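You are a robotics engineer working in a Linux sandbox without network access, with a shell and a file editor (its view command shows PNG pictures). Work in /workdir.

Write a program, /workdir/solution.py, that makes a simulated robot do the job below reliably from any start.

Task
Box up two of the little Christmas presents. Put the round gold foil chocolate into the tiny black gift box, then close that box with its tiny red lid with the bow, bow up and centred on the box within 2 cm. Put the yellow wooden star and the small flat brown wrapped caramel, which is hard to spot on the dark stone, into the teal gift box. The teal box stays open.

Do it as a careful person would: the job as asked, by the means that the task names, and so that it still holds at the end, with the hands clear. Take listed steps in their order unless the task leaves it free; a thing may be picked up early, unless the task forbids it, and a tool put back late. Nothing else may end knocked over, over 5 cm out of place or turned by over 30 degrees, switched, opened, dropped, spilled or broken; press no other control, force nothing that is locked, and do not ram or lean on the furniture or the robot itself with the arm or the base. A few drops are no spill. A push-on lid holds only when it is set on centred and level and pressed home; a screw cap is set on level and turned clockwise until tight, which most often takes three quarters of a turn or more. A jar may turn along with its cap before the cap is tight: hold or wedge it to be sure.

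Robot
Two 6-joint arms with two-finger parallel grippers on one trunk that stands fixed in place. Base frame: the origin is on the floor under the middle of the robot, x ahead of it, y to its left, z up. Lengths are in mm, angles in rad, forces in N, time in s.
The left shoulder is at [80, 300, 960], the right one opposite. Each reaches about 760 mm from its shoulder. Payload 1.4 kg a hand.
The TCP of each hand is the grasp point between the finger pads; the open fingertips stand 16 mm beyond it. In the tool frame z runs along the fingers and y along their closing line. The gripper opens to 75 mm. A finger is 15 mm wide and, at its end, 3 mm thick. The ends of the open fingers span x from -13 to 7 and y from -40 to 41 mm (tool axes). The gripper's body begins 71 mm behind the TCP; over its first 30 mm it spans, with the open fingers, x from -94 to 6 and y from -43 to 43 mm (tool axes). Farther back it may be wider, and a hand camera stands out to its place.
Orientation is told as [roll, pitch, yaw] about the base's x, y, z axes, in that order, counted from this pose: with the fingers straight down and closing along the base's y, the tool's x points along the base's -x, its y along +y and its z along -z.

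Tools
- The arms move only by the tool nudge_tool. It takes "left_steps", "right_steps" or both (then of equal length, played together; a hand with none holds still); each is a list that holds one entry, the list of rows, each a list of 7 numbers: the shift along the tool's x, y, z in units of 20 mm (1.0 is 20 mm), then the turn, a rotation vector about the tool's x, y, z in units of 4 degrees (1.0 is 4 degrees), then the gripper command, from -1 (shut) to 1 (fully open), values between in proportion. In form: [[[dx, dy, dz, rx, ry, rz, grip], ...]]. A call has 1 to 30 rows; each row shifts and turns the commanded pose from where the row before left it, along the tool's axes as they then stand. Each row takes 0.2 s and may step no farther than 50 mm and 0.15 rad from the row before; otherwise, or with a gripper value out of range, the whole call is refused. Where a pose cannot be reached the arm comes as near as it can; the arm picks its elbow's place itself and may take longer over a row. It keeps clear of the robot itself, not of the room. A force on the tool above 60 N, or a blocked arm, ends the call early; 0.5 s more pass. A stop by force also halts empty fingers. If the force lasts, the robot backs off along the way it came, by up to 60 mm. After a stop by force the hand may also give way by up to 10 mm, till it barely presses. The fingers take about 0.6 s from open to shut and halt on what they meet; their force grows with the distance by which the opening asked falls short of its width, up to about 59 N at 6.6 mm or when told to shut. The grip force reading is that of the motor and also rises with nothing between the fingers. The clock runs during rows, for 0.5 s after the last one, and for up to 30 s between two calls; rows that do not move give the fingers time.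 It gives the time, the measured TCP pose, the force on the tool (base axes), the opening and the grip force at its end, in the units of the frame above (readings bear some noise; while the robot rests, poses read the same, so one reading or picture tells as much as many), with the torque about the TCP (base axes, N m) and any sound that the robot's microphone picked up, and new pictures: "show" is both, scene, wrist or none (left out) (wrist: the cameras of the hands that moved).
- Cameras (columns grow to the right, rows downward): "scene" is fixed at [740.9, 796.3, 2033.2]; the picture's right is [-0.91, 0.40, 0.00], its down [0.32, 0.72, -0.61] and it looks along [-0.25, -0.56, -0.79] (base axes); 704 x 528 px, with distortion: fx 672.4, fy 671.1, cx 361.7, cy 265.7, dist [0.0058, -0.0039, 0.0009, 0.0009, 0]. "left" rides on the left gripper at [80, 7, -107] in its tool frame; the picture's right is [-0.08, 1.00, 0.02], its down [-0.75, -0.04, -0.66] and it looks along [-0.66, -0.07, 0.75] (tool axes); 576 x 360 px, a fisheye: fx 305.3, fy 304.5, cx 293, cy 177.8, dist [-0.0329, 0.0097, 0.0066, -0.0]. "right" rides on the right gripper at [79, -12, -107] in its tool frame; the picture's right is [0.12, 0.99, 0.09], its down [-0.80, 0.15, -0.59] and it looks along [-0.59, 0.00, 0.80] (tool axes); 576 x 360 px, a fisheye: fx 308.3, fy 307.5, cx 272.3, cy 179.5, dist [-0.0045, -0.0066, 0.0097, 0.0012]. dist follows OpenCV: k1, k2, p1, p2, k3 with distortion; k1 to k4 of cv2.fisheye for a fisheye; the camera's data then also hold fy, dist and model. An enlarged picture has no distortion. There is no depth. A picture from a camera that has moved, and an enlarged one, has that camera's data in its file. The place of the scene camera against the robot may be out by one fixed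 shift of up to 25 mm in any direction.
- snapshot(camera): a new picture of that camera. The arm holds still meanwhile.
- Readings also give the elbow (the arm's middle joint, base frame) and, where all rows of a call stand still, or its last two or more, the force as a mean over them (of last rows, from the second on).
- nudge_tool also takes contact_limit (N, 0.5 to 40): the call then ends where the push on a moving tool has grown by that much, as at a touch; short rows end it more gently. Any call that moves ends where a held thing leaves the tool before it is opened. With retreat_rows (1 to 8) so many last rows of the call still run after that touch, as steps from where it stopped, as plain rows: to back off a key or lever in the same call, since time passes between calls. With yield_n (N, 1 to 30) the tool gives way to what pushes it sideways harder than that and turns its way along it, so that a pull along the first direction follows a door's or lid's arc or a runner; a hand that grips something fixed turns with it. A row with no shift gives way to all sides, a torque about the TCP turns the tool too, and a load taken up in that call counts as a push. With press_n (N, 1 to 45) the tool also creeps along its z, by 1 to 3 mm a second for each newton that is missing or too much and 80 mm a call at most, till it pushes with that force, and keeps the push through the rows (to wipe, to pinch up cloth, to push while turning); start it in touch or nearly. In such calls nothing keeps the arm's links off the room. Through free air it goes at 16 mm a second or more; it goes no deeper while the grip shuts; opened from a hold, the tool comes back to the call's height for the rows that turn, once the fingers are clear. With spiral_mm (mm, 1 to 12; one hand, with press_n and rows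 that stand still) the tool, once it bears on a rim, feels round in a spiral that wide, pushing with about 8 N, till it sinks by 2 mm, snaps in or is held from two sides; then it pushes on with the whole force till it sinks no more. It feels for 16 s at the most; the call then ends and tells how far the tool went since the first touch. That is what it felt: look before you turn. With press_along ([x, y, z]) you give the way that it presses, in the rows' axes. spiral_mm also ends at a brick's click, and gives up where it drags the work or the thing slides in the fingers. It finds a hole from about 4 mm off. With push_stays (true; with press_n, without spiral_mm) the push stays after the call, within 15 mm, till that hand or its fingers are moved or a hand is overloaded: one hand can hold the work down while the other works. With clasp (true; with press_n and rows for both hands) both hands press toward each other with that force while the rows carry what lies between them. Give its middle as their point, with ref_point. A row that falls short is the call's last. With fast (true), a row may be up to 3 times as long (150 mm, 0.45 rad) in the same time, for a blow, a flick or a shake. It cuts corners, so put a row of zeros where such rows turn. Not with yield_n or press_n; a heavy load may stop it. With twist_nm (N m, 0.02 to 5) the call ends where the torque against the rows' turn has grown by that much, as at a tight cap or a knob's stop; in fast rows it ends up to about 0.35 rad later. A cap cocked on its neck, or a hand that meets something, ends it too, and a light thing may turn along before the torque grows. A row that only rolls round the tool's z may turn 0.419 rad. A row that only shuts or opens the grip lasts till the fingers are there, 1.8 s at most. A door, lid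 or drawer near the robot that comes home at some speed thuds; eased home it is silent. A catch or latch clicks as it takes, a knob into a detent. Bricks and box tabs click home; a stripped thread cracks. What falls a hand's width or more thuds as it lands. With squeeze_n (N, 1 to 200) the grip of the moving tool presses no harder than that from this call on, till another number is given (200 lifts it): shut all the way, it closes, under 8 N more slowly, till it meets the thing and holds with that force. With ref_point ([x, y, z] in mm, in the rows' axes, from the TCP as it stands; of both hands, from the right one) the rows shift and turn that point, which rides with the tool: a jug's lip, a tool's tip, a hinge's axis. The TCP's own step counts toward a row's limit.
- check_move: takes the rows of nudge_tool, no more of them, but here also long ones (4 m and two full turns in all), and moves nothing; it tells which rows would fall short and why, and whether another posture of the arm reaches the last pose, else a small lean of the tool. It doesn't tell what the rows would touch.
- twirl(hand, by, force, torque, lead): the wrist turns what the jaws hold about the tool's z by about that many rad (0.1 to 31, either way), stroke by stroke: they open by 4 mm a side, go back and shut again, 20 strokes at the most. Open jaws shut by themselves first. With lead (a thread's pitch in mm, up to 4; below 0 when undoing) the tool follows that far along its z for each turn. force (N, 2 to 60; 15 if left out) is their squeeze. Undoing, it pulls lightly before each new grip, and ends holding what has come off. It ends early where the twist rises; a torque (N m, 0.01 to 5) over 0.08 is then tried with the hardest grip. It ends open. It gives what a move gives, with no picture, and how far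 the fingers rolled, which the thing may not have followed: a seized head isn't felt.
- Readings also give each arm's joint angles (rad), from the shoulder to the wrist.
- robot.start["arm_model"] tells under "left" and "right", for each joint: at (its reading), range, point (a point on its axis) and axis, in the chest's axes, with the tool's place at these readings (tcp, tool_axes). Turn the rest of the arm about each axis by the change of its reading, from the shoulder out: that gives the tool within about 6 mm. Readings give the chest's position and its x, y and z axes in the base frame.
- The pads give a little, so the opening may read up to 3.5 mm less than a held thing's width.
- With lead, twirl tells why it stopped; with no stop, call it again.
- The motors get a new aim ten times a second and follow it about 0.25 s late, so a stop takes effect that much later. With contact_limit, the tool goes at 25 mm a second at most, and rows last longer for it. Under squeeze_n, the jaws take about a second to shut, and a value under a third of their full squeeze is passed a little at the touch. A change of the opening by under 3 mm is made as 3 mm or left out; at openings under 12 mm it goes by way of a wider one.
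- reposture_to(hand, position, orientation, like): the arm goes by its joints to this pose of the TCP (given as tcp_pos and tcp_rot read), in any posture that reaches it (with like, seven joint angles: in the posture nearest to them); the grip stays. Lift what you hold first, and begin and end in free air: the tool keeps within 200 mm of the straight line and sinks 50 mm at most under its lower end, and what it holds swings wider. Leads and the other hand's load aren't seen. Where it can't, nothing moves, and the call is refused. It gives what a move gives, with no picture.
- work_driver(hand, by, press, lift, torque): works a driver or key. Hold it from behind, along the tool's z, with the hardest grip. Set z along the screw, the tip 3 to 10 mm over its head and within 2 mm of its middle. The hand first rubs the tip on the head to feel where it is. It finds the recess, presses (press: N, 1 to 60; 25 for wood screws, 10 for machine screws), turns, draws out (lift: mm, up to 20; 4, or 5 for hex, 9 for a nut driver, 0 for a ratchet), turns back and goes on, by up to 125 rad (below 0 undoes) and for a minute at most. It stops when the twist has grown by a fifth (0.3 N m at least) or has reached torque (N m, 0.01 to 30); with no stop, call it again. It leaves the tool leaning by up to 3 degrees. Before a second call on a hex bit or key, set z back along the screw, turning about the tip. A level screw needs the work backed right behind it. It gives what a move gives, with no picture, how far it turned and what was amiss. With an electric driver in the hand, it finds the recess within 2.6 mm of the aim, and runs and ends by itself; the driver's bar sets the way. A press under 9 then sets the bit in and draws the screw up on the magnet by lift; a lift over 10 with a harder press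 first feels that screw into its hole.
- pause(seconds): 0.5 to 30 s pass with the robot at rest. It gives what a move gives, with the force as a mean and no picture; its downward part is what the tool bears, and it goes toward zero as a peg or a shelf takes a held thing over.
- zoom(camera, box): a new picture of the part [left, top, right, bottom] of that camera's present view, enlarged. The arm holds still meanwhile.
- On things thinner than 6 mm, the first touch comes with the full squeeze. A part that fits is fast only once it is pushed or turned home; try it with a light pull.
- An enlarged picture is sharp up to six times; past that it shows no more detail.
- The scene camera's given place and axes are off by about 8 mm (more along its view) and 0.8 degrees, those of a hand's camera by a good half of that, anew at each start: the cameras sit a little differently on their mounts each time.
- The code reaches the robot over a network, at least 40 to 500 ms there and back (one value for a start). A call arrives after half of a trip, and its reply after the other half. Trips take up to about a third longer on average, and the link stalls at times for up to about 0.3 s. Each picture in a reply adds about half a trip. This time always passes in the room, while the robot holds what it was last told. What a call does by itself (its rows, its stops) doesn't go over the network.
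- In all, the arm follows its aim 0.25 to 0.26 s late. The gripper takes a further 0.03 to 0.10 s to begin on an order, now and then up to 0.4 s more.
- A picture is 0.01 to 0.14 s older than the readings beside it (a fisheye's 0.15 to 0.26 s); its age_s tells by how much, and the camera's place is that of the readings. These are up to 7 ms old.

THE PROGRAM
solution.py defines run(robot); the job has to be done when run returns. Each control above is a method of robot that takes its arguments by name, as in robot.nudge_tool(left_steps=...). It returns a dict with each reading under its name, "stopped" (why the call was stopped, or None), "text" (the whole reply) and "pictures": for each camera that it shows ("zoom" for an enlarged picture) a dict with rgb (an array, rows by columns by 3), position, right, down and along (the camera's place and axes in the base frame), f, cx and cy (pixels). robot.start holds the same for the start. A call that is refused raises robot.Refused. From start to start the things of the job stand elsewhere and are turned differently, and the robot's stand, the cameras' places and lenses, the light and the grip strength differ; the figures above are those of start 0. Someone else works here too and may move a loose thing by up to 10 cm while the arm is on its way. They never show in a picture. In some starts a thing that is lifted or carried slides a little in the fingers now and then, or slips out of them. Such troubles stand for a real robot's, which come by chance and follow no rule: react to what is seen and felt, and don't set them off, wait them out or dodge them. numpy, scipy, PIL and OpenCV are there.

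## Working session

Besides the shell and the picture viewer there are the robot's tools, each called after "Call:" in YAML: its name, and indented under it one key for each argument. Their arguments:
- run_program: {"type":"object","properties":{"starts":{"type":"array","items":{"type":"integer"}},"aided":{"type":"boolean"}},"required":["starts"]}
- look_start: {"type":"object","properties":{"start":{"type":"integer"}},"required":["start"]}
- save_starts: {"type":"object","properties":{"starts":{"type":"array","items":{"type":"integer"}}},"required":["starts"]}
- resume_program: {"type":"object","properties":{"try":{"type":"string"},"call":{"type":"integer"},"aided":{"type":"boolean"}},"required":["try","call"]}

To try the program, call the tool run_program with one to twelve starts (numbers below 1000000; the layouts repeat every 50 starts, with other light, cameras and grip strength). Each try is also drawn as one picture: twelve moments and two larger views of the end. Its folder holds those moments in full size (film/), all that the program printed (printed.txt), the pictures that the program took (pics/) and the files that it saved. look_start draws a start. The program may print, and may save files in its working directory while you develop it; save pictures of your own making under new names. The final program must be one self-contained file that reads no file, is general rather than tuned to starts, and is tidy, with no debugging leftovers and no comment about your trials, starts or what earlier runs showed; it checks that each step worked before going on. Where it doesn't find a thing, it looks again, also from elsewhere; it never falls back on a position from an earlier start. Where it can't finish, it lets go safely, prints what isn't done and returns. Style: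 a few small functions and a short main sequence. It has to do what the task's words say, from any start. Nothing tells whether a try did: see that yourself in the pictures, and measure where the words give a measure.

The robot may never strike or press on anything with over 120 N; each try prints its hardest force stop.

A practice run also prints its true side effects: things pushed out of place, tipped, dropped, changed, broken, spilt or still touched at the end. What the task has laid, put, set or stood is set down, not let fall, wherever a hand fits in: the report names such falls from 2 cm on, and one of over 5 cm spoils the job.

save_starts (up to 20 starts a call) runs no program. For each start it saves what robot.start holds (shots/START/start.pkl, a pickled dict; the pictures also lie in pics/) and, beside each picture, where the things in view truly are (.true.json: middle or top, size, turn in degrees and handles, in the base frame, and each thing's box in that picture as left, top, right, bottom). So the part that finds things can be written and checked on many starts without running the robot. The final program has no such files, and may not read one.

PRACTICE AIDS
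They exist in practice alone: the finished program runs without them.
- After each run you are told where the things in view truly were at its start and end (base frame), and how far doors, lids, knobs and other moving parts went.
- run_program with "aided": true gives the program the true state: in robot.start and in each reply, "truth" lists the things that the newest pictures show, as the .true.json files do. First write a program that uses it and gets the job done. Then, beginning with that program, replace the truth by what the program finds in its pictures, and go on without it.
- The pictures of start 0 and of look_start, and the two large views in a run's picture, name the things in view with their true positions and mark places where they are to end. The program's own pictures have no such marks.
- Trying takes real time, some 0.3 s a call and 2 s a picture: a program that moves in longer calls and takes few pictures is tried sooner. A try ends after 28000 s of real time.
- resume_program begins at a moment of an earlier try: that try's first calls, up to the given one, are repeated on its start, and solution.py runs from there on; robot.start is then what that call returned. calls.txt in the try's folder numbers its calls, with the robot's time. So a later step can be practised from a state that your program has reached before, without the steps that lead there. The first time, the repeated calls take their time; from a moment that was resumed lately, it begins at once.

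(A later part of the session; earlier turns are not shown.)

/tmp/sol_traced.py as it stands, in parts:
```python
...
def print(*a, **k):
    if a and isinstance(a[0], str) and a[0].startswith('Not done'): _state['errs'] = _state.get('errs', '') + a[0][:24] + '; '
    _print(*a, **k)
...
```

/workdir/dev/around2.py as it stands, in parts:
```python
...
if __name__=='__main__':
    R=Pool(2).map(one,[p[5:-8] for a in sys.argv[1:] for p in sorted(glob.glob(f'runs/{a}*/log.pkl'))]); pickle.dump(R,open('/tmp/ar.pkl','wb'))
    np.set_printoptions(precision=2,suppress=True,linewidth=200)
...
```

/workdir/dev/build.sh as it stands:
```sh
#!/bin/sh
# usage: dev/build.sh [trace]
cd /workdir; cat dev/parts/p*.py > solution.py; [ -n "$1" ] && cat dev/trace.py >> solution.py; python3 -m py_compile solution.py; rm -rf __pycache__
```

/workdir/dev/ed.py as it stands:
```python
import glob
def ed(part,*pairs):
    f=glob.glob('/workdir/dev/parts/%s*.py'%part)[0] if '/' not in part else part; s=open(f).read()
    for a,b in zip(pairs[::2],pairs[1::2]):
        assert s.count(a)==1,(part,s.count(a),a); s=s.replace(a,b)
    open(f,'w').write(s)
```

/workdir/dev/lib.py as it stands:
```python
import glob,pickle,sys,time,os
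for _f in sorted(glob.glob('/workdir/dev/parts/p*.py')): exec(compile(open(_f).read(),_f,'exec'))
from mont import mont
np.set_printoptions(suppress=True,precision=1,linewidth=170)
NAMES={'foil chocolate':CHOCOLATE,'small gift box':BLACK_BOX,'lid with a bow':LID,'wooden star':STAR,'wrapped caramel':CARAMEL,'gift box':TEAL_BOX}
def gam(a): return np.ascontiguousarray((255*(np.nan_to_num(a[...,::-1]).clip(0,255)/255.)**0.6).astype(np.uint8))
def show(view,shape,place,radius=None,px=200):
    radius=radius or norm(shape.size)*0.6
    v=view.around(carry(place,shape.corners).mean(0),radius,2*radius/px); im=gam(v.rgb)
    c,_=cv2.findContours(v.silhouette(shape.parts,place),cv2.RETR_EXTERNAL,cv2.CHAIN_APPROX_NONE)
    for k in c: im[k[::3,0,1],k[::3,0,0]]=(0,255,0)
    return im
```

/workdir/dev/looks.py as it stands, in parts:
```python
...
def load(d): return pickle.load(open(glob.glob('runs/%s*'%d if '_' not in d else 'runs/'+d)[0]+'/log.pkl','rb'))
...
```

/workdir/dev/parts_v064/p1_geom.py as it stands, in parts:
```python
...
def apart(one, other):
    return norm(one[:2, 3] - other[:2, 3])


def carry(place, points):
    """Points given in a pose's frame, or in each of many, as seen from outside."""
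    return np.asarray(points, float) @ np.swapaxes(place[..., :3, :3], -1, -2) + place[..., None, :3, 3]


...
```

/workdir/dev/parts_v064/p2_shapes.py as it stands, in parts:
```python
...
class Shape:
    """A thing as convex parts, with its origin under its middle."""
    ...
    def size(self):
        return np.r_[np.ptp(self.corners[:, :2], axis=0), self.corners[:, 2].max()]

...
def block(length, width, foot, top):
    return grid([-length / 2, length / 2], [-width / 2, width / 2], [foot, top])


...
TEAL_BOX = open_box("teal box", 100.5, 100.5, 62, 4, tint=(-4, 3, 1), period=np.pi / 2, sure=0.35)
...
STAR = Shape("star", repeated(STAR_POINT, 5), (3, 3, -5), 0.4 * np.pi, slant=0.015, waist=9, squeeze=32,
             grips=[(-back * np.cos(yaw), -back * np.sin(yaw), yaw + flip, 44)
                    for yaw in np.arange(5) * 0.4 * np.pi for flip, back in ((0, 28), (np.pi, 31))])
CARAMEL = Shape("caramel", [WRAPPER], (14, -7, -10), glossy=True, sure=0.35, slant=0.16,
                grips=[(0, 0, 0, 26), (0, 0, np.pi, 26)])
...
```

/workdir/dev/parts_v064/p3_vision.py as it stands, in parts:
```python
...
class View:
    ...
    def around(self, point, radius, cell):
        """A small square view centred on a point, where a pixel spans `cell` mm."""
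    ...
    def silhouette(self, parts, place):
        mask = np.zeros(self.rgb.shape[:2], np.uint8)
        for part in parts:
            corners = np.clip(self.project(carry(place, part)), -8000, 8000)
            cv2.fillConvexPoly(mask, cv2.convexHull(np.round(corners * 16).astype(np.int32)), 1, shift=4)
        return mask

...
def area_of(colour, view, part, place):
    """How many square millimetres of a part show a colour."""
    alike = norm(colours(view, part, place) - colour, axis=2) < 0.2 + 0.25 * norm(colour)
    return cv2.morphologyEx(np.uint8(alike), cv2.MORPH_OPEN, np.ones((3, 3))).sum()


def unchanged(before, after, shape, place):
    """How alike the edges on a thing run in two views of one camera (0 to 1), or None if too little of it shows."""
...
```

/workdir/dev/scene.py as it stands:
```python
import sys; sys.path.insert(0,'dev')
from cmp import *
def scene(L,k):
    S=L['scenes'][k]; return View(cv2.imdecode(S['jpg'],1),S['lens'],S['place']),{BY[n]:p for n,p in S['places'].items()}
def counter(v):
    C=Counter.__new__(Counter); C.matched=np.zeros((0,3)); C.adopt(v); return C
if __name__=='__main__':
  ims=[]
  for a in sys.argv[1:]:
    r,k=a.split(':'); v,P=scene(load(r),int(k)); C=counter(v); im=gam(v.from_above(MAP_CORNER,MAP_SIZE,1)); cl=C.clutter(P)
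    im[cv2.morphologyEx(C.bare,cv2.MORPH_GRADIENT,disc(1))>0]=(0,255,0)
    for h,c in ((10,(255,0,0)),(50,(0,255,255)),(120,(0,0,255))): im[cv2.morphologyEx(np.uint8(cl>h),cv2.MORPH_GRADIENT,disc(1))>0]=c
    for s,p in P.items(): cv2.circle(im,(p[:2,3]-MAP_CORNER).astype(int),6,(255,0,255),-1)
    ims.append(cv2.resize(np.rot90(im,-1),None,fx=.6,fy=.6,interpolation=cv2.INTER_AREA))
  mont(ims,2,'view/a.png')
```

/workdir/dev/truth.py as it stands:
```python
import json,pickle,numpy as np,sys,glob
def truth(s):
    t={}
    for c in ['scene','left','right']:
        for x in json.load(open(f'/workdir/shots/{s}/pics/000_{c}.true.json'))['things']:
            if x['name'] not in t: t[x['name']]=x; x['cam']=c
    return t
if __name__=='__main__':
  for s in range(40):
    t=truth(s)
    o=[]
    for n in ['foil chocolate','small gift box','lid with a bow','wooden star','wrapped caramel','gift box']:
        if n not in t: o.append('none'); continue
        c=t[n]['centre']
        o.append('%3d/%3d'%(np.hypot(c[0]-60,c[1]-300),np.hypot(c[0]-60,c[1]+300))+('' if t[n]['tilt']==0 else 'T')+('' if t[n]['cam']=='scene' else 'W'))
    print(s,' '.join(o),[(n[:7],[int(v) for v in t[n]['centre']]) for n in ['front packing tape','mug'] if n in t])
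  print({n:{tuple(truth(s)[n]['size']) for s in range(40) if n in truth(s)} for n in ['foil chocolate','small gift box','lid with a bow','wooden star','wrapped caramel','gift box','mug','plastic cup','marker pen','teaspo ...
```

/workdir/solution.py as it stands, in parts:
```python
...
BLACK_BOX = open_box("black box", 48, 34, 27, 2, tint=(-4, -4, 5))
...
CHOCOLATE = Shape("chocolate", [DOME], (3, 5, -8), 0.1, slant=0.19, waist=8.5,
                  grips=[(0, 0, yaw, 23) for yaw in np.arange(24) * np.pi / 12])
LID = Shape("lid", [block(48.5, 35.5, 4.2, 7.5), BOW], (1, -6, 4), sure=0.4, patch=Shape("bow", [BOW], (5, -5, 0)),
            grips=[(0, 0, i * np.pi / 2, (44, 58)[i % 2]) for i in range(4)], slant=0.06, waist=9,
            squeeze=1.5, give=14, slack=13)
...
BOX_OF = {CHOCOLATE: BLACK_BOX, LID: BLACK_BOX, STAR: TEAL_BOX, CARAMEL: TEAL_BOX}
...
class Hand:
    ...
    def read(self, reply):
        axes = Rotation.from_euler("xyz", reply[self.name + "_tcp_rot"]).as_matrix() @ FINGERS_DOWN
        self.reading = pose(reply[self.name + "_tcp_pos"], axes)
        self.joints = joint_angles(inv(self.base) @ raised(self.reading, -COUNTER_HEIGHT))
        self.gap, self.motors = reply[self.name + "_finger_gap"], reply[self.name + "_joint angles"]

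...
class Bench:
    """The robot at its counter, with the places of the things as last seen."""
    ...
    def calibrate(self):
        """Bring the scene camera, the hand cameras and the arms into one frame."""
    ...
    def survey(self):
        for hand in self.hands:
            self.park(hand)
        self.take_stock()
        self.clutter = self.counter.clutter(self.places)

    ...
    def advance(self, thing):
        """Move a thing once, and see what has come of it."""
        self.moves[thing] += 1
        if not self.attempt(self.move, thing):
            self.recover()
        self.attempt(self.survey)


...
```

View /workdir/view/a.png

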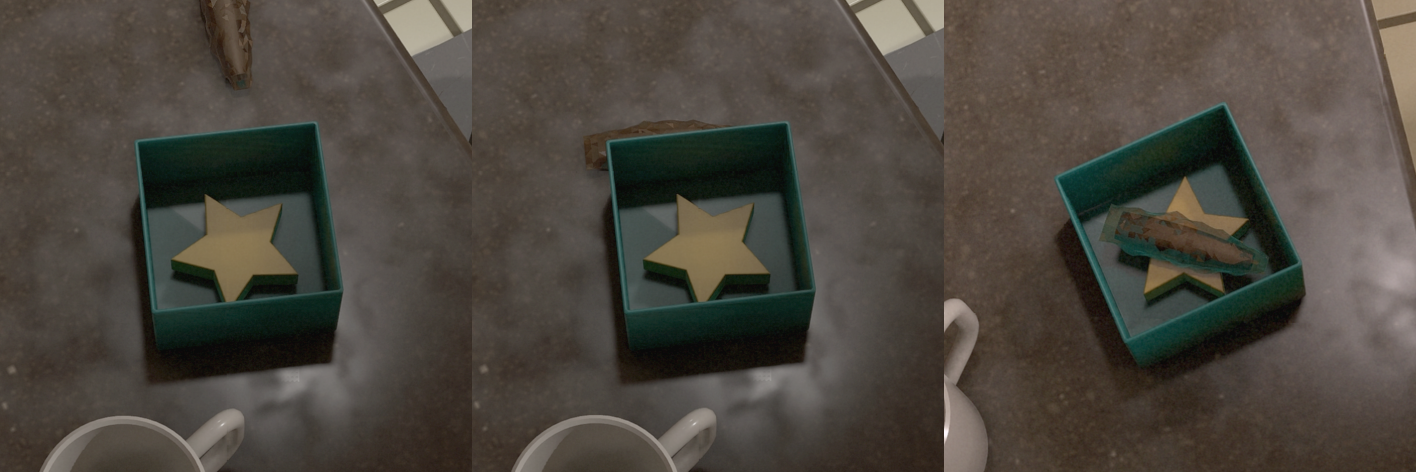

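```bash
cd /workdir && cat > dev/inside.py <<'E'
import sys,glob,os; sys.path.insert(0,'dev')
from scene import *
def changed(a,pa,b,pb,part):
    def tone(v,p):
        w=v.around(carry(p,part).mean(0),norm(np.ptp(part,axis=0))/2+3,1.0)
        return np.where(w.silhouette([part],p)[...,None],np.log(cv2.GaussianBlur(w.rgb,(5,5),0)+8),np.nan)
    d=tone(b,pb)-tone(a,pa); d=norm(d-np.nanmedian(d,(0,1)),axis=2)
    return [int(cv2.morphologyEx(np.uint8(d>t),cv2.MORPH_OPEN,np.ones((5,5))).sum()) for t in (0.2,0.35)]
for pat in sys.argv[1:]:
  for d in sorted(glob.glob('runs/'+pat+'*')):
    r=os.path.basename(d)
    if not os.path.exists(d+'/log.pkl'): continue
    L=load(r); S=[scene(L,k) for k in range(len(L['scenes']))]; out=[]
    for (a,A),(b,B) in zip(S,S[1:]):
      for box in (TEAL_BOX,):
        if box not in A or box not in B: continue
        mouth=block(*box.size[:2]-5,box.size[2],box.size[2])
        new=[t.name[:2] for t in (STAR,CARAMEL) if t in B and apart(B[t],B[box])<20 and not(t in A and apart(A[t],A[box])<20)]
        u=unchanged(a,b,Shape('m',[mouth],None),B[box])
        out.append('%s%s%.2f%s'%(''.join(new).upper(),'~' if apart(A[box],B[box])>4 else '',u or -1,changed(a,A[box],b,B[box],mouth)))
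    print(r[4:],' '.join(out).replace(', ',','))
E
python dev/inside.py 065 064 2>&1 | cut -c1-220
```

```text
start204 0.95[0,0] 0.94[0,0] ST0.75[1466,1131] CA0.68[1395,1171]
start205 0.94[0,0] 0.94[0,0] 0.94[0,0] 0.94[0,0] ST0.72[1737,1112] CA0.65[1541,1198]
start206 0.84[0,0] 0.84[0,0] 0.84[0,0] ST0.70[1859,1455] CA0.60[1488,1287]
start208 0.93[0,0] 0.93[0,0] 0.93[0,0] 0.93[0,0] 0.93[0,0] ST0.68[3470,2701] CA0.93[0,0]
start209 0.86[312,0] 0.86[75,0] ST0.62[4112,3522] CA0.64[2714,2351]
start212 0.93[0,0] 0.94[0,0] ST0.71[2307,1667] CA0.70[1642,1394]
start214 0.88[0,0] 0.88[0,0] 0.88[0,0] 0.88[0,0] ST0.59[2271,1662] 0.90[0,0] CA0.57[2087,1834]
start215 0.80[0,0] 0.80[0,0] ST0.65[3078,1512] CA0.54[1639,1372]
start218 0.84[0,0] 0.83[0,0] 0.84[0,0] 0.84[0,0] 0.84[0,0] ST0.75[607,384] CA0.59[1517,1161]
start222 0.89[0,0] 0.89[0,0] 0.89[0,0] ST0.51[5503,3300] CA0.60[2509,2109]
start230 0.91[0,0] 0.91[0,0] 0.92[0,0] ST0.60[4538,3614] CA0.62[2884,2335]
start236 0.94[0,0] 0.95[0,0] 0.95[0,0] ST0.72[3617,2615] CA0.71[2307,1904]
start175 0.93[0,0] 0.93[0,0] ST0.79[896,649] CA0.66[1277,1096]
start184 0.82[0,0] 0.83[0,0] ST0.65[1874,845] CA0.53[1467,1307]
start185 0.88[0,0] 0.88[0,0] ST0.61[2893,2056] CA0.65[2000,1797]
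start186 0.77[0,0] 0.68[902,842] 0.76[0,0] 0.75[0,0] 0.76[0,0] 0.76[0,0] 0.77[0,0] 0.77[0,0] 0.77[0,0] 0.76[0,0] ST0.52[2545,1939] CA0.48[2715,1892]
start187 0.97[0,0] 0.97[0,0] ST0.78[2015,1018] 0.97[0,0] CA0.59[1775,1365]
start188 0.92[0,0] 0.92[0,0] ST0.71[2261,1694] CA0.66[1547,1360]
start189 0.78[0,0] 0.77[0,0] 0.76[0,0] 0.76[0,0] ST0.68[330,227] 0.79[0,0] CA0.66[481,408]
start200 0.98[0,0] 0.97[0,0] 0.98[0,0] 0.98[0,0] 0.98[0,0] 0.98[0,0] ST0.71[2903,2331] CA0.71[2001,1734]
start201 0.96[0,0] 0.96[0,0] 0.96[0,0] 0.96[0,0] ST0.68[4393,3291] CA0.69[2455,2168]
start202 0.74[0,0] 0.72[0,0] 0.72[0,0] 0.73[0,0] ST0.63[802,677] CA0.58[1013,881]
start203 0.97[0,0] 0.97[0,0] 0.97[0,0] ST0.66[4607,3809] CA0.69[2803,2090]
start222 0.89[0,0] 0.89[0,0] 0.88[0,0] ST0.62[5166,3228] 0.92[0,0] 0.92[0,0] 0.92[0,0] 0.92[0,0] 0.92[0,0] 0.91[0,0] 0.92[0,0] CA0.59[2365,2171]
```

```bash
cd /workdir && cat dev/parts/p6*
```

```text
# ---------------------------------------------------------------- planning

class Terrain:
    """Maps of the heights on the counter, widened by safety margins."""

    def __init__(self, clutter, places, box=None):
        layers = {shape: self.draw(shape, place, clutter.shape) for shape, place in places.items()}
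        self.tight = cv2.dilate(np.max([0 * clutter, *layers.values()], 0), disc(2))
        self.loose = cv2.dilate(self.tight, disc(4))
        around = np.max([clutter, *(layers[shape] for shape in layers if shape is not box)], 0)
        self.near, self.wide = cv2.dilate(around, disc(5)), cv2.dilate(around, disc(12))
        self.travel = cv2.dilate(clutter, disc(22))

    @staticmethod
    def draw(shape, place, size):
        layer = np.zeros(size, np.float32)
        for part in shape.walls or shape.parts:
            corners = carry(place, part)
            outline = cv2.convexHull(np.int32(16 * (corners[:, :2] - MAP_CORNER)))
            cv2.fillConvexPoly(layer, outline, corners[:, 2].max(), shift=4)
        return layer

    def crowding(self, tools, gaps):
        """A cost for how close a hand comes to things it has no business with."""
        near, wide = (np.sqrt(np.maximum(hand_depth(layer, tools, gaps), 0)) for layer in (self.near, self.wide))
        return near + 0.3 * wide


def depth(layer, places, points):
    """How far points that ride on each of the places reach below a map of heights."""
    points = carry(places, points)
    return np.max(on_map(layer, points) - points[..., 2], -1)


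def batches(size, *arrays):
    """Arrays of equal length piece by piece, which keeps the memory for work on them small."""
    return zip(*(np.array_split(array, 1 + len(array) // size) for array in arrays))


def hand_depth(layer, tools, gaps):
    return np.concatenate([depth(layer, some, hand_points(gap)) for some, gap in batches(300, tools, gaps)])


def grasps_of(thing):
    """Tool poses in a thing's frame with the fingertips just off the counter, their widths and their costs."""
    choice = grid(range(len(thing.grips)), LEANS, range(-3, 4))
    (x, y, yaw, widths), lean, slant = np.array(thing.grips)[choice[:, 0].astype(int)].T, choice[:, 1], choice[:, 2]
    tools = upright(x, y, yaw) @ turn("x", slant * thing.slant) @ turn("y", np.pi - lean) @ pose(-PAD)
    tools[:, 2, 3] += TIP_HEIGHT / (1 + abs(slant)) - carry(tools, hand_points(widths))[..., 2].min(1)
    fine = carry(tools, FINGER * (1, 0, 1))[..., 2].min(1) < thing.waist
    return tools[fine], widths[fine], (((lean - 0.3) / 0.5)**2 + slant**2)[fine]


def reach_costs(hand, terrain, places, grasps, widths):
    """For each place (rows) and grasp, the cost of taking a thing up or setting it down there."""
    tools = places[:, None] @ grasps
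    costs = hand.strain(tools)
    able = np.isfinite(costs)
    gaps = np.broadcast_to(widths + GRASP_ROOM, able.shape)[able]
    blocked = hand_depth(terrain.tight, tools[able], gaps) > 4
    costs[able] += np.where(blocked, np.inf, terrain.crowding(tools[able], gaps))
    return costs


def seats_for(hand, terrain, thing, box, box_place):
    """Poses in which a thing touches down in or on a box, how far it then settles, and their costs."""
    def tilted(x, y, z, yaw, tilt):
        outward = hand.bearing(box_place[:3, 3]) - heading(box_place)
        return box_place @ turn("z", outward) @ upright(x, y, 0, z) @ turn("y", -tilt) @ turn("z", yaw - outward)
    if thing is LID:
        yaw, tilt = grid([0, np.pi], [0, 0.1, 0.2, 0.3]).T
        return tilted(0, 0, box.size[2] + 18 * tilt, yaw, tilt), 0 * tilt, 25 * tilt
    shifts = ([0, 7, -7, -13, -19], [0, -7, 7]) if box is TEAL_BOX else ([0], [0])
    x, y, yaw, tilt = grid(*shifts, np.arange(24) * np.pi / 12, [0, -0.25, 0.25, 0.5, 0.63, 0.75, 0.85, 0.95]).T
    seats = tilted(x, y, 0, yaw, tilt) @ pose((0, 0, -thing.size[2] / 2))
    heights = depth(terrain.tight, seats, thing.skin)
    seats[:, 2, 3] += heights
    fits = heights < box.size[2] - 8
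    costs = (tilt / 0.3)**2 + np.hypot(x, y) / 20 + 2 * (depth(terrain.loose, seats, thing.skin) > 20)
    return seats[fits], (heights - heights.min())[fits], costs[fits]


def seat_costs(hand, terrain, thing, seating, grasps, widths):
    """For each seat (rows) and grasp, its cost and the tool's pose at which the fingers let go."""
    seats, settles, awkward = seating
    tools = seats[:, None] @ grasps
    able = np.isfinite(hand.strain(tools))
    rows, columns = np.nonzero(able)
    gaps = widths[columns] + thing.slack
    lifts = np.maximum(hand_depth(terrain.tight, tools[able], gaps), 0) * (thing is not LID)
    tools[rows, columns, 2, 3] += lifts
    falls, costs = lifts + settles[rows], np.full(able.shape, np.inf)
    costs[able] = np.interp(falls, *FALL_COSTS, right=np.inf) + awkward[rows] + hand.strain(tools[able])
    costs[costs > costs.min(0, initial=np.inf) + 3] = np.inf
    rows, columns = np.nonzero(np.isfinite(costs))
    costs[rows, columns] += terrain.crowding(tools[rows, columns], widths[columns] + thing.slack)
    return costs, tools


def least_seat_costs(hand, terrain, thing, box, box_place, grasps, widths):
    """For each grasp, the cost of its best seat."""
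    seating = seats_for(hand, terrain, thing, box, box_place)
    return np.concatenate([seat_costs(hand, terrain, thing, seating, *batch)[0].min(0, initial=np.inf)
                           for batch in batches(40, grasps, widths)])


def staging_places(hand, counter, terrain, thing, origin):
    """Free places, well in from the edge, where a hand can leave a thing for the other or grasp it anew."""
    free = cv2.morphologyEx(counter.bare, cv2.MORPH_CLOSE, disc(6)) & (terrain.near == 0)
    spots = grid(range(380, 720, 5), range(-300, 301, 5))
    room = on_map(cv2.distanceTransform(free, cv2.DIST_L2, 5), spots) - thing.radius
    costs, chosen = np.where(room > 5, 3 * np.maximum(40 - room, 0), np.inf), []
    own, other = (norm(spots - hand.base[:2, 3] * (1, side), axis=1) for side in (1, -1))
    for reach in 3 * [np.maximum(own, other)] + [own]:
        if np.isfinite(costs.min()):
            chosen.append(spots[np.argmin(reach + costs)])
            costs[norm(spots - chosen[-1], axis=1) <= 35] = np.inf
    yaws = heading(origin) - hand.bearing(origin[:3, 3]) + np.arange(-thing.period / 2, thing.period / 2, 0.2)
    return np.reshape([upright(*spot, hand.bearing(spot) + yaw) for spot in chosen for yaw in yaws], (-1, 4, 4))


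def plan_drag(hands, counter, terrain, thing, place):
    """For a thing too far off to grasp well: a hand, and the poses between which one fingertip draws it nearer."""
    grasps, _, awkward = grasps_of(thing)
    hand = min(hands, key=lambda hand: apart(hand.base, place))
    outward = upright(*place[:2, 3], hand.bearing(place[:3, 3]))
    inward = pose(-DRAG_LENGTH * outward[:3, 0])
    far = apart(hand.base, place) > 560 and all(np.min(one.strain(place @ grasps) + awkward) > 9 for one in hands)
    room = on_map(counter.bare, carry(outward, grid(-thing.radius - DRAG_LENGTH - np.arange(20), [0], [0]))).any()
    if not (far and room) or depth(terrain.tight, inward @ place, thing.skin) > 1:
        return None
    beyond, lean, side = grid([5, 0, -thing.radius / 3], np.radians([55, 60, 65]), [-1, 1]).T
    tools = (outward @ upright(beyond, 0, 0, thing.size[2] - 4) @ turn("y", np.pi - lean) @ turn("z", -side * np.pi / 2)
             @ upright(0, -side * (DRAG_GAP / 2 + 3), 0, -16))
    gaps = np.full(len(tools), DRAG_GAP)
    costs = hand.strain(tools) + terrain.crowding(tools, gaps) - beyond
    for stroke_end in (tools, inward @ tools):
        costs[hand_depth(terrain.tight, stroke_end, gaps) > 0] = np.inf
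    return (hand, tools[costs.argmin()], inward @ tools[costs.argmin()]) if np.isfinite(costs.min()) else None


def plan_move(hands, counter, terrain, thing, box, places):
    """The best next move of a thing: hand, grasp, width, and a staging place unless it goes straight to the box."""
    grasps, widths, awkward = grasps_of(thing)
    at_thing, at_box = terrain(thing), terrain(thing, box)
    stages = np.concatenate([staging_places(hand, counter, at_thing, thing, places[thing]) for hand in hands])
    on_counter = np.concatenate([[places[thing]], stages])
    reach = np.array([np.hstack([reach_costs(hand, at_thing, on_counter, *batch)
                                 for batch in batches(200, grasps, widths)]) for hand in hands])
    seat = awkward + [least_seat_costs(hand, at_box, thing, box, places[box], grasps, widths) for hand in hands]
    take, stage = reach[:, :1] + awkward, reach[:, 1:]
    onward = np.min(stage + seat[:, None], (0, 2)) + STAGING_COST
    totals = take + np.concatenate([seat[:, None] - awkward, stage + onward[:, None]], 1)
    if not np.isfinite(totals.min()):
        raise Setback(f"no hand can bring the {thing.name} to the {box.name}")
    hand, way, grasp = np.unravel_index(totals.argmin(), totals.shape)
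    return hands[hand], grasps[grasp], widths[grasp], stages[way - 1] if way else None
```

```bash
cd /workdir && cp -r dev/parts dev/parts_v065 && python - <<'E'
import sys; sys.path.insert(0,'dev')
from ed import ed
ed('p3','''def colours(view, part, place):
    """Log red and blue against green for each square millimetre of a part; NaN around it."""
    view = view.around(carry(place, part).mean(0), norm(np.ptp(part, axis=0)) / 2 + 3, 1.0)
    tone = np.log(cv2.GaussianBlur(view.rgb, (3, 3), 0) + 5)
    return np.where(view.silhouette([part], place)[..., None], tone[..., ::2] - tone[..., 1:2], np.nan)
''','''def tones(view, part, place):
    """Log red, green and blue for each square millimetre of a part; NaN around it."""
    view = view.around(carry(place, part).mean(0), norm(np.ptp(part, axis=0)) / 2 + 3, 1.0)
    tone = np.log(cv2.GaussianBlur(view.rgb, (3, 3), 0) + 5)
    return np.where(view.silhouette([part], place)[..., None], tone, np.nan)


def colours(view, part, place):
    """Red and blue against green."""
    return tones(view, part, place) @ [[1, 0], [-1, -1], [0, 1]]
''','''def unchanged(before,''','''def changed_area(before, after, part, place):
    """How many square millimetres of a part look different in two views of one camera."""
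    differs = norm(tones(after, part, place) - tones(before, part, place), axis=2) > 0.4
    return cv2.morphologyEx(np.uint8(differs), cv2.MORPH_OPEN, np.ones((5, 5))).sum()


def unchanged(before,''')
ed('p7','self.is_inside(shape, place, last.get(shape))','self.is_inside(shape, place, last.get(shape), earlier)',
'def is_inside(self, thing, place, last):','def is_inside(self, thing, place, last, earlier):',
'''        stayed = thing not in self.packed and place is not None and last is not None and apart(place, last) < 20
        mouth = block(*box.size[:2] - 5, box.size[2], box.size[2])
        shown = area_of(self.colours[thing], self.counter.view, mouth, self.places[box])
        return not stayed and shown > 0.05 * np.prod(thing.size[:2])
''','''        mouth = block(*box.size[:2] - 5, box.size[2], box.size[2])
        shown = area_of(self.colours[thing], self.counter.view, mouth, self.places[box])
        if thing not in self.packed:    # it can only have dropped in, and its colour could be another thing's
            stayed = place is not None and last is not None and apart(place, last) < 20
            shown = 0 if stayed else min(shown, changed_area(earlier, self.counter.view, mouth, self.places[box]))
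        return shown > 0.05 * np.prod(thing.size[:2])
''')
E
dev/build.sh t
sed -i 's/changed(a,A\[box\],b,B\[box\],mouth)/[int(changed_area(a,b,mouth,B[box]))]/' dev/inside.py; python dev/inside.py 065_start20 064_start18 2>&1 | cut -c1-220; cat dev/looks.py | head -20; cat dev/plan2.py | head -40
```

```text
start204 0.95[0] 0.94[0] ST0.75[1127] CA0.68[1170]
start205 0.94[0] 0.94[0] 0.94[0] 0.94[0] ST0.72[1378] CA0.65[1170]
start206 0.84[0] 0.84[0] 0.84[0] ST0.70[1507] CA0.60[1286]
start208 0.93[0] 0.93[0] 0.93[0] 0.93[0] 0.93[0] ST0.68[3140] CA0.93[0]
start209 0.86[0] 0.86[0] ST0.62[3844] CA0.64[2422]
start184 0.82[0] 0.83[0] ST0.65[1693] CA0.53[1228]
start185 0.88[0] 0.88[0] ST0.61[2442] CA0.65[1816]
start186 0.77[0] 0.68[838] 0.76[0] 0.75[0] 0.76[0] 0.76[0] 0.77[0] 0.77[0] 0.77[0] 0.76[0] ST0.52[2242] CA0.48[2044]
start187 0.97[0] 0.97[0] ST0.78[2214] 0.97[0] CA0.59[1234]
start188 0.92[0] 0.92[0] ST0.71[1780] CA0.66[1327]
start189 0.78[0] 0.77[0] 0.76[0] 0.76[0] ST0.68[225] 0.79[0] CA0.66[404]
import sys; sys.path.insert(0,'dev')
from lib import *
# usage: looks.py run half px idx...   (crop of +-half px about the fingertips, upright)
BY={s.name:s for s in NAMES.values()}
def view_of(l,world=True):
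    v=View(cv2.imdecode(l['jpg'],1),l['lens'],l['eye']); return v.seen_from(l['place']) if world else v
def draw(im,v,parts,place,col):
    c,_=cv2.findContours(v.silhouette(parts,place),cv2.RETR_EXTERNAL,cv2.CHAIN_APPROX_NONE)
    for k in c: im[k[::3,0,1],k[::3,0,0]]=col
def load(d): return pickle.load(open(glob.glob('runs/%s*'%d if '_' not in d else 'runs/'+d)[0]+'/log.pkl','rb'))
if __name__=='__main__':
    L=load(sys.argv[1]); r=float(sys.argv[2]); px=int(sys.argv[3]); ims=[]
    for i in map(int,sys.argv[4:]):
        l=L['looks'][i]; v=view_of(l).around(carry(l['place'],[[0,0,14]])[0],r,2*r/px); im=gam(v.rgb)
        draw(im,v,finger_parts(l['gap'],2),l['place'],(255,255,0))
        for n,p in l.get('places',{}).items():
            if n!=l['load'] and norm(p[:3,3]-l['place'][:3,3])<170: draw(im,v,BY[n].parts,p,(0,255,0))
        if l['load']: draw(im,v,BY[l['load']].parts,l['place']@l['hold'],(255,0,255))
        im=im[::-1,::-1].copy(); cv2.putText(im,'%d %s'%(i,l['tag']),(2,14),0,.5,(255,255,255)); ims.append(im)
    mont(ims,min(len(ims),1600//px),'view/a.png')
import sys; sys.path.insert(0,'dev')
from lib import *
from truth import truth
class Fake: pass
def setup(s):
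    T=truth(s); R=Fake(); R.start=pickle.load(open(f'shots/{s}/start.pkl','rb')); H=[Hand(R,n) for n in ('left','right')]
    places={sh:upright(*T[n]['centre'][:2],np.radians(T[n]['yaw']+(75 if sh is CARAMEL else 90 if sh is STAR else 0))) for n,sh in NAMES.items()}
    return T,H,places
if __name__=='__main__':
  rows=[]
  for s in range(40):
    T,H,P=setup(s)
    for sh,p in P.items():
        r=[apart(p,h.base) for h in H]; h=H[np.argmin(r)]; per=np.pi/2 if sh in(LID,BLACK_BOX) else sh.period
        rows.append((sh.name,min(r),s,np.degrees((heading(p)-h.bearing(p[:3,3])+per/2)%per-per/2)))
  for sh in P: print(sh.name,' '.join('%d:r%.0f/%.0f'%(s,r,y) for n,r,s,y in sorted([x for x in rows if x[0]==sh.name],key=lambda x:-x[1])[:9]))
  print([x for x in rows if x[2] in(36,14)])
```

Call:
resume_program:
  try: "065_start208"
  call: 303

```text
start 208: the program ran to its end; ended at 518 s after 22 calls; force stops 0; side effects: caramel bar was dropped, not set down; wrapped caramel was let fall 8 cm into its place; picture: runs/066_start208/film.png
truly, at the start (base frame, mm): foil chocolate middle [501.0, -145.0, 916.0], turned -64.0 degrees; small gift box middle [496.0, -301.0, 921.0], turned 163.0 degrees; lid with a bow middle [485.0, 329.0, 917.0], turned -137.0 degrees; wooden star middle [423.0, -242.0, 915.0], turned 37.0 degrees; gift box middle [494.0, 214.0, 938.0], turned -21.0 degrees; wrapped caramel middle [427.0, 77.0, 917.0], turned 1.0 degrees; front packing tape middle [624.0, -326.0, 992.0], turned -89.0 degrees; marker pen middle [677.0, -127.0, 916.0], turned -99.0 degrees; mug middle [600.0, 328.0, 956.0], turned -165.0 degrees; top kitchen chest drawer middle [629.0, -29.0, 775.0], slid to 0.0 (shut 0.0, open 585.0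); box lid middle [470.0, -646.0, 928.0], turned -135.0 degrees; marker cap middle [729.0, -136.0, 915.0], turned -99.0 degrees
truly, at the end (base frame, mm): foil chocolate middle [498.0, -301.0, 920.0], turned 13.0 degrees; small gift box middle [496.0, -301.0, 921.0], turned 163.0 degrees; lid with a bow middle [496.0, -300.0, 942.0], turned 163.0 degrees; wooden star middle [492.0, 219.0, 919.0], turned 38.0 degrees; gift box middle [494.0, 214.0, 938.0], turned -21.0 degrees; wrapped caramel middle [486.0, 139.0, 917.0], turned 86.0 degrees; box lid middle [470.0, -646.0, 928.0], turned -135.0 degrees
truly, parts that move: top kitchen chest drawer slides from 0 (shut) to 585 (open) mm: 0 at the start, 0 to 0 on the way, 0 at the end; second kitchen chest drawer slides from 0 (shut) to 585 (open) mm: 0 at the start, 0 to 0 on the way, 0 at the end
                                                                                                                                                                                                                                                                                                                                                                                                                                                                                                                                                                                                                                                                                                                                                                                                                                                                                                                                                                                                                                                                                                                                                                                                                                                                                                                                                                                                                                                                                                                                                                                         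                                                                                                                                                                                                                                                                                                                                                                                                                                                                                                                                                                                                                                                                                                                                                                                                                                                                                                                                                                   ERR "'scene'";   real 24 s cpu 1 mb 115
```

```bash
cd /workdir && cat dev/parts/p5*; ls dev
```

```text
# ---------------------------------------------------------------- the hands

class Hand:
    """One arm. It learns from its camera where its fingers truly are."""

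    def __init__(self, robot, name):
        self.robot, self.name, self.side = robot, name, 1 if name == "left" else -1
        self.base = pose((60, 300 * self.side, 960 - COUNTER_HEIGHT))
        self.errors, self.fixes, self.mount = np.zeros(9), [], pose()
        self.opening = FULL_GAP
        self.load, self.hold, self.width = None, pose(), 0.0    # what it carries, where, and how wide unsqueezed
        self.read(robot.start)
        self.aim = self.joints

    def read(self, reply):
        axes = Rotation.from_euler("xyz", reply[self.name + "_tcp_rot"]).as_matrix() @ FINGERS_DOWN
        self.reading = pose(reply[self.name + "_tcp_pos"], axes)
        self.joints = joint_angles(inv(self.base) @ raised(self.reading, -COUNTER_HEIGHT))
        self.gap, self.motors = reply[self.name + "_finger_gap"], reply[self.name + "_joint angles"]

    def place_at(self, joints, errors=None):
        errors = self.errors if errors is None else errors
        return pose(errors[6:]) @ self.base @ tool_pose(joints + errors[:6])

    def joints_for(self, place):
        tool = inv(pose(self.errors[6:]) @ self.base) @ place
        return joint_angles(tool, JOINT_RANGE[0, 2] + self.errors[2]) - self.errors[:6]

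    @property
    def place(self):
        return self.place_at(self.joints)

    def bearing(self, point):
        return np.arctan2(point[1] - self.base[1, 3], point[0] - self.base[0, 3])

    def posture(self, x, outward, z, lean=0.0, roll=0.0):
        """Joint angles for a place on this arm's side, with the fingers leaning away from the arm."""
        y = outward * self.side
        place = upright(x, y, self.bearing((x, y)), z)
        return self.joints_for(place @ turn("y", np.pi - lean) @ turn("z", roll * self.side))

    def lifted(self, joints, height):
        """The same posture, swung up about the shoulder until the fingers are that much higher."""
        reach = norm(tool_pose(joints)[..., :2, 3], axis=-1) - SHOULDER_OUT
        return joints - np.multiply.outer(height / reach, np.eye(6)[1])

    def above(self, place, height):
        joints = self.joints_for(place)
        return self.place_at(self.lifted(joints, height)) @ inv(self.place_at(joints)) @ place

    def strain(self, places):
        """A cost for nearing the joints' limits at some places; infinite beyond them."""
        joints = self.joints_for(places)
        room = np.minimum(joints - JOINT_RANGE[0], JOINT_RANGE[1] - joints) - JOINT_SPARE
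        return np.where(room.min(-1) > 0, np.maximum(1 - room / 0.3, 0)**2 @ (3, 3, 6, 3, 3, 3), np.inf)

    def send(self, aims, **options):
        """Move the aim through joint angles, one row for each."""
        while len(aims):
            batch = aims[:30]
            tools = tool_pose(np.vstack([self.aim, batch]))
            rows = [[*step[:3] / 20, *np.degrees(step[3:]) / 4, 2 * self.opening / FULL_GAP - 1]
                    for step in step_between(pose(), inv(tools[:-1]) @ tools[1:])]
            reply = self.robot.nudge_tool(**{self.name + "_steps": [np.array(rows).tolist()]}, **options)
            self.read(reply)
            behind = norm((tool_pose(batch[-1]) - tool_pose(self.joints))[:3, 3])
            stop = reply["stopped"] or ("it falls short" if behind > 60 else None)
            done = 1 + norm(batch - self.joints, axis=1).argmin() if stop else len(batch)
            self.aim, aims = self.joints if stop else batch[-1], aims[done:]
            if stop and "left the tool" not in stop:    # also told when a thing only settles, so the camera decides
                self.renew_aim()
                raise Setback(f"the {self.name} arm stopped: {stop}")

    def follow(self, path, stride=30):
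        """Go through a list of joint angles, by about `stride` mm a row at most."""
        aims = [self.aim]
        for joints in np.clip(path, *JOINT_RANGE):
            course = tool_pose(np.linspace(aims[-1], joints, 11))
            steps = step_between(course[:-1], course[1:]) * np.repeat([1, 290], 3)
            length = 10 * norm(steps.reshape(-1, 3), axis=1).max()
            aims += list(np.linspace(aims[-1], joints, 2 + int(length / stride))[1:])
        self.send(np.array(aims[1:] + aims[-1:]))

    def steer(self, goal):
        """Move the aim by as much as the fingers are off a place nearby."""
        swung = self.above(self.place, goal[2, 3] - self.place[2, 3])
        if norm(step_between(swung, goal)[3:]) < 0.02:
            goal = pose(goal[:3, 3], swung[:3, :3])
        self.follow([self.joints_for(shifted(self.place_at(self.aim), step_between(self.place, goal)))], stride=7)

    def renew_aim(self):
        """Tell the arm its aim outright, since a stop or a row that fell short leaves it with another one."""
        reading = raised(self.base @ tool_pose(self.aim), COUNTER_HEIGHT)
        angles = Rotation.from_matrix(reading[:3, :3] @ FINGERS_DOWN).as_euler("xyz")
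        self.read(self.robot.reposture_to(hand=self.name, position=reading[:3, 3].tolist(), orientation=angles.tolist(),
                                          like=list(self.motors)))

    def grip(self, opening, **options):
        self.opening = min(opening, FULL_GAP)
        self.send(self.aim[None], **options)

    def let_go(self, room):
        self.grip(max(self.gap, self.width) + room)

    def glance(self):
        """The hand camera's view, placed in the tool frame."""
        view = View.of(self.robot.zoom(camera=self.name, box=WRIST_BOX)["pictures"]["zoom"])
        return view.seen_from(self.mount @ inv(self.reading))

    def find_fingers(self):
        """Correct the camera's place on its bracket by where it sees the open fingers against several backgrounds."""
        shifts = np.zeros((5, 3))
        for shift, roll in zip(shifts, np.linspace(-0.7, 0, 5)):
            self.follow([self.posture(*PARKED, roll=roll)])
            glance = self.glance()
            for _ in range(3):
                shift += mount_error(glance.seen_from(pose(shift)), self.gap)
        likely = shifts[norm(shifts, axis=1) < 22]
        self.mount = pose(np.median(likely, 0)) if len(likely) else pose()

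    def learn(self, joints, place):
        """Refit the arm's errors to the places found so far, trusting the newest most."""
        self.fixes = [fix for fix in self.fixes if norm(fix[0] - joints) > 0.12] + [(joints, place)]
        angles, places = map(np.array, zip(*self.fixes))
        doubt = np.r_[2 + norm(angles[:-1] - joints, axis=1), 0.15]

        def misfit(errors):
            steps = step_between(self.place_at(angles, errors), places)
            return np.r_[(steps * MM_PER_STEP / doubt[:, None]).ravel(), errors / ARM_ERRORS]
        self.errors = least_squares(misfit, self.errors, x_scale=ARM_ERRORS).x


def mount_error(view, gap):
    """The shift of a hand's camera that puts its lines of sight through both dark fingertips."""
    rows, offsets = [], []
    for tip in grid([-3], [-gap / 2 - 1, gap / 2 + 1], [16]):
        wide, narrow = view.around(tip, 24, 0.125), view.around(tip, 9, 0.125)
        drawn = cv2.GaussianBlur(np.float32(narrow.silhouette(finger_parts(gap), pose())), (0, 0), 3)
        likeness = cv2.matchTemplate(np.nan_to_num(wide.rgb.sum(2)), drawn, cv2.TM_CCOEFF_NORMED)
        ray = wide.place[:3, :3] @ inv(wide.lens) @ np.r_[cv2.minMaxLoc(likeness)[2] + narrow.lens[:2, 2], 1]
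        rows.append(np.cross(np.eye(3), ray))
        offsets.append(rows[-1] @ (tip - view.place[:3, 3]))
    return np.linalg.lstsq(np.vstack(rows), np.concatenate(offsets), rcond=None)[0]


def oversize(fixes):
    """By what factor the places found for the hands are too far apart for the arms' joint angles."""
    spread = np.r_[0.03, 0.02, ARM_ERRORS[:6], ARM_ERRORS]

    def misfit(x):
        errors = {"left": np.r_[x[2:8], x[14:]], "right": x[8:]}
        steps = [step_between(turn("z", x[1]) @ hand.place_at(joints, errors[hand.name]), shrunk(place, 1 + x[0]))
                 for hand, joints, place in fixes]
        return np.r_[np.ravel(steps * MM_PER_STEP), x / spread]
    return 1 + least_squares(misfit, np.zeros(len(spread)), x_scale=spread).x[0]


around.py
around2.py
base.py
box.py
build.sh
cal1.py
car1.py
car2.py
car3.py
cmp.py
collect1.py
conf1.py
ed.py
far.py
feat1.py
find1.py
find2.py
find3.py
find4.py
fing.pkl
fing1.py
fing2.py
fing3.py
fing4.py
fric.py
gaps.py
inhand.py
inside.py
lib.py
lid1.py
lid2.py
lid3.py
lid4.py
lids.py
log.sh
looks.py
maps.py
mem.py
mkset.py
mont.py
moves.py
near.py
parts
parts_v036
parts_v046
parts_v054
parts_v059
parts_v063
parts_v064
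parts_v065
parts_v1
parts_v2
pics.py
plan1.py
plan1b.py
plan2.py
plan4.py
raw.py
reg1.py
reg2.py
rep.py
sc1.py
sc2.py
scene.py
seed1.py
set
sets.py
solution_tidy.py
star2.py
stars.py
stone1.py
t_ctl.py
t_ctl2.py
t_lid.py
t_shape.py
t_star.py
tab.py
teal.py
teal1.py
teal2.py
trace.py
truth.py
```

```bash
cd /workdir && python - <<'E'
import sys; sys.path.insert(0,'dev')
from scene import *
L=load('065_start208'); S=L['scenes'][-2]; C=L['scenes'][-1]['colours']
src=''.join(open(f).read() for f in sorted(glob.glob('dev/parts/p*')))
h='''

def run(robot):
    class R:
        def __getattr__(s,n): return getattr(robot,n)
    r=R(); r.start={**robot.pause(seconds=0.5),'pictures':robot.snapshot(camera='scene')['pictures']}
    BY={s.name:s for s in (*BOX_OF,TEAL_BOX,BLACK_BOX)}
    bench = Bench(r); bench.calibrate()
    bench.colours={BY[n]:np.array(c) for n,c in %r.items()}
    bench.places={BY[n]:np.array(c) for n,c in %r.items()}
    bench.packed={CHOCOLATE,LID,STAR}
    bench.survey()
    for thing in iter(bench.next_thing, None):
        bench.advance(thing)
    for thing, box in BOX_OF.items():
        if thing not in bench.packed: print('Not done', thing.name)
''' % ({n:c.tolist() for n,c in C.items()},{n:p.tolist() for n,p in S['places'].items()})
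open('solution.py','w').write(src+h+open('dev/trace.py').read())
E
cat dev/build.sh
```

```text
#!/bin/sh
# usage: dev/build.sh [trace]
cd /workdir; cat dev/parts/p*.py > solution.py; [ -n "$1" ] && cat dev/trace.py >> solution.py; python3 -m py_compile solution.py; rm -rf __pycache__
```

Call:
resume_program:
  try: "065_start208"
  call: 303

```text
start 208: the program ran to its end; ended at 931 s after 249 calls; force stops 0; side effects: coaster was pushed out of place; caramel bar was dropped, not set down; wrapped caramel was let fall 8 cm into its place; picture: runs/067_start208/film.png
truly, at the start (base frame, mm): foil chocolate middle [501.0, -145.0, 916.0], turned -64.0 degrees; small gift box middle [496.0, -301.0, 921.0], turned 163.0 degrees; lid with a bow middle [485.0, 329.0, 917.0], turned -137.0 degrees; wooden star middle [423.0, -242.0, 915.0], turned 37.0 degrees; gift box middle [494.0, 214.0, 938.0], turned -21.0 degrees; wrapped caramel middle [427.0, 77.0, 917.0], turned 1.0 degrees; front packing tape middle [624.0, -326.0, 992.0], turned -89.0 degrees; marker pen middle [677.0, -127.0, 916.0], turned -99.0 degrees; mug middle [600.0, 328.0, 956.0], turned -165.0 degrees; top kitchen chest drawer middle [629.0, -29.0, 775.0], slid to 0.0 (shut 0.0, open 585.0); box lid middle [470.0, -646.0, 928.0], turned -135.0 degrees; marker cap middle [729.0, -136.0, 915.0], turned -99.0 degrees
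truly, at the end (base frame, mm): small gift box middle [496.0, -301.0, 921.0], turned 163.0 degrees; lid with a bow middle [496.0, -300.0, 942.0], turned 163.0 degrees; wooden star middle [492.0, 219.0, 919.0], turned 38.0 degrees; gift box middle [494.0, 214.0, 938.0], turned -21.0 degrees; wrapped caramel middle [486.0, 139.0, 917.0], turned 86.0 degrees; box lid middle [470.0, -646.0, 928.0], turned -135.0 degrees
truly, parts that move: top kitchen chest drawer slides from 0 (shut) to 585 (open) mm: 0 at the start, 0 to 0 on the way, 0 at the end; second kitchen chest drawer slides from 0 (shut) to 585 (open) mm: 0 at the start, 0 to 0 on the way, 0 at the end; filter tap handle turns from 0 (shut) to 90 (open) degrees: -0 at the start, -0 to -0 on the way, -0 at the end; disposer switch turns from -25 (shut) to 25 (open) degrees: -25 at the start, -25 to -25 on the way, -25 at the end
                                                                                                                                                                                                                                                                                                                                                                                                                                                                                                                                                                                                                                                                                                                                                                                                                                                                                                                                                                                                                                                                                                                                                                                                                                                                                                                                                                                                                                                                                                                                                      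                                                                                                                                                                                                                                                                                                                                                                                                                                                                                                                                                                                                                                                                                                                                                                                                                                                                                                                                                                                                        Not done;   real 519 s cpu 105 mb 262
```

```bash
cd /workdir && dev/build.sh t; cut -c1-190 runs/067_start208/printed.txt | grep -v "^ *$" | grep -v "look[0-9]\|search teal\|search star\|search lid\|search choc\|search black\|^Setback" | sed -e 's/ 0.0 y/ y/g; s/ t0\]/]/g; s/stock.*chocolate/stock/' | head -90
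```

```text
mount left [ 2.1 -1.3  8.1] off [0.2 1.4 0.4 0.1 0.3]
mount right [-0.8  2.4  6.6] off [0.3 0.2 0.1 0.4 0.2]
located [('l', 63), ('l', 52), ('l', 144), ('r', 131), ('r', 135), ('r', 127)]
located [('l', 61), ('l', 52), ('l', 144), ('r', 131), ('r', 135), ('r', 126)]
located [('l', 61), ('l', 53), ('l', 144), ('r', 131), ('r', 136), ('r', 126)]
    oversize ((left . [443.3 386.4 118.4 y-168 t17]) (left . [467.2 219.4 122.0 y168 t22]) (left . [450.2 48.0 120.5 y118 t29]) (right . [455.7 -370.4 120.4 y167 t17]) (right . [470.4 -200.5
#47 take_stock .
    search caramel (([527.7 270.4 y161] 0.579) ([678.4 -242.3 y0] 0.476))
      area [ 0.3 -0.3] 1785
  stock*[503.0 -291.7 y74]
#56 look_around . caramel
    search caramel (([692.4 -524.1 y8] 0.647) ([526.3 272.6 y162] 0.612))
    search caramel (([775.7 131.1 y95] 0.528) ([621.8 456.5 y26] 0.51))
    search caramel (([486.1 152.4 y155] 0.675) ([486.0 152.5 y155] 0.672))
    search caramel (([732.6 -498.4 y115] 0.523) ([679.1 -400.4 y119] 0.504))
    search caramel (([710.8 -387.8 y167] 0.59) ([766.0 -553.4 y119] 0.458))
    search caramel (([751.4 -351.3 y160] 0.797) ([723.7 -341.9 y166] 0.768))
    search caramel (([682.3 307.3 y8] 0.523) ([674.4 313.5 y25] 0.519))
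#74 drag . caramel left [777.9 130.6 46.1 y77 t65] [734.1 140.9 46.1 y77 t65]
    confirm caramel 0.891 wrist -0.04
#82 touch_down . left [777.9 130.6 46.1 y77 t65]
#88 take_stock .
    search caramel (([525.9 272.9 y161] 0.62) ([668.8 -512.5 y176] 0.488))
      area [ 0.3 -0.3] 1780
  stock*[503.0 -291.7 y74] caramel[770.7 1
#97 drag . caramel left [772.9 118.7 46.1 y76 t65] [729.3 129.8 46.1 y76 t65]
    confirm caramel 0.883 wrist 0.37
#105 touch_down . left [772.9 118.7 46.1 y76 t65]
#113 take_stock .
    search caramel (([528.8 272.1 y158] 0.637) ([678.3 -242.1 y-177] 0.465))
      area [ 0.3 -0.3] 1783
  stock*[503.0 -291.7 y74] caramel[762.4 1
#122 drag . caramel left [764.6 126.4 46.1 y76 t65] [720.9 137.2 46.1 y76 t65]
    confirm caramel 0.868 wrist 0.46
#130 touch_down . left [764.6 126.4 46.1 y76 t65]
#137 take_stock .
    search caramel (([529.3 270.1 y160] 0.579) ([669.7 -512.3 y177] 0.467))
      area [ 0.3 -0.3] 1782
  stock*[503.0 -291.7 y74] caramel[749.4 1
#146 drag . caramel left [751.6 127.8 46.1 y76 t65] [708.0 138.6 46.1 y76 t65]
    confirm caramel 0.86 wrist 0.41
#154 touch_down . left [751.6 127.8 46.1 y76 t65]
#162 take_stock .
    search caramel (([527.4 271.7 y160] 0.602) ([669.3 -512.3 y177] 0.462))
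      area [ 0.3 -0.3] 1785
  stock*[503.0 -291.7 y74] caramel[719.8 1
#171 drag . caramel left [727.6 132.1 46.1 y76 t55] [683.9 143.1 46.1 y76 t55]
    confirm caramel 0.826 wrist 0.07
#183 touch_down . left [727.6 132.1 46.1 y76 t55]
#191 take_stock .
    search caramel (([525.5 271.8 y160] 0.592) ([678.2 -242.0 y4] 0.476))
      area [ 0.3 -0.3] 1785
  stock*[503.0 -291.7 y74] caramel[724.5 1
#200 drag . caramel left [732.2 131.8 46.1 y76 t55] [688.5 142.7 46.1 y76 t55]
    confirm caramel 0.91 wrist 0.45
#208 touch_down . left [732.2 131.8 46.1 y76 t55]
#215 take_stock .
    search caramel (([525.6 272.7 y160] 0.63) ([669.3 -512.5 y176] 0.469))
      area [ 0.3 -0.3] 1786
  stock*[503.0 -291.7 y74] caramel[715.0 1
#224 drag . caramel left [717.2 136.2 46.1 y76 t65] [673.6 147.1 46.1 y76 t65]
    confirm caramel 0.863 wrist 0.48
#232 touch_down . left [717.2 136.2 46.1 y76 t65]
#240 take_stock .
    search caramel (([527.1 271.3 y160] 0.574) ([668.6 -512.7 y176] 0.482))
      area [ 0.3 -0.3] 1783
  stock*[503.0 -291.7 y74] caramel[766.3 1
Not done caramel
```

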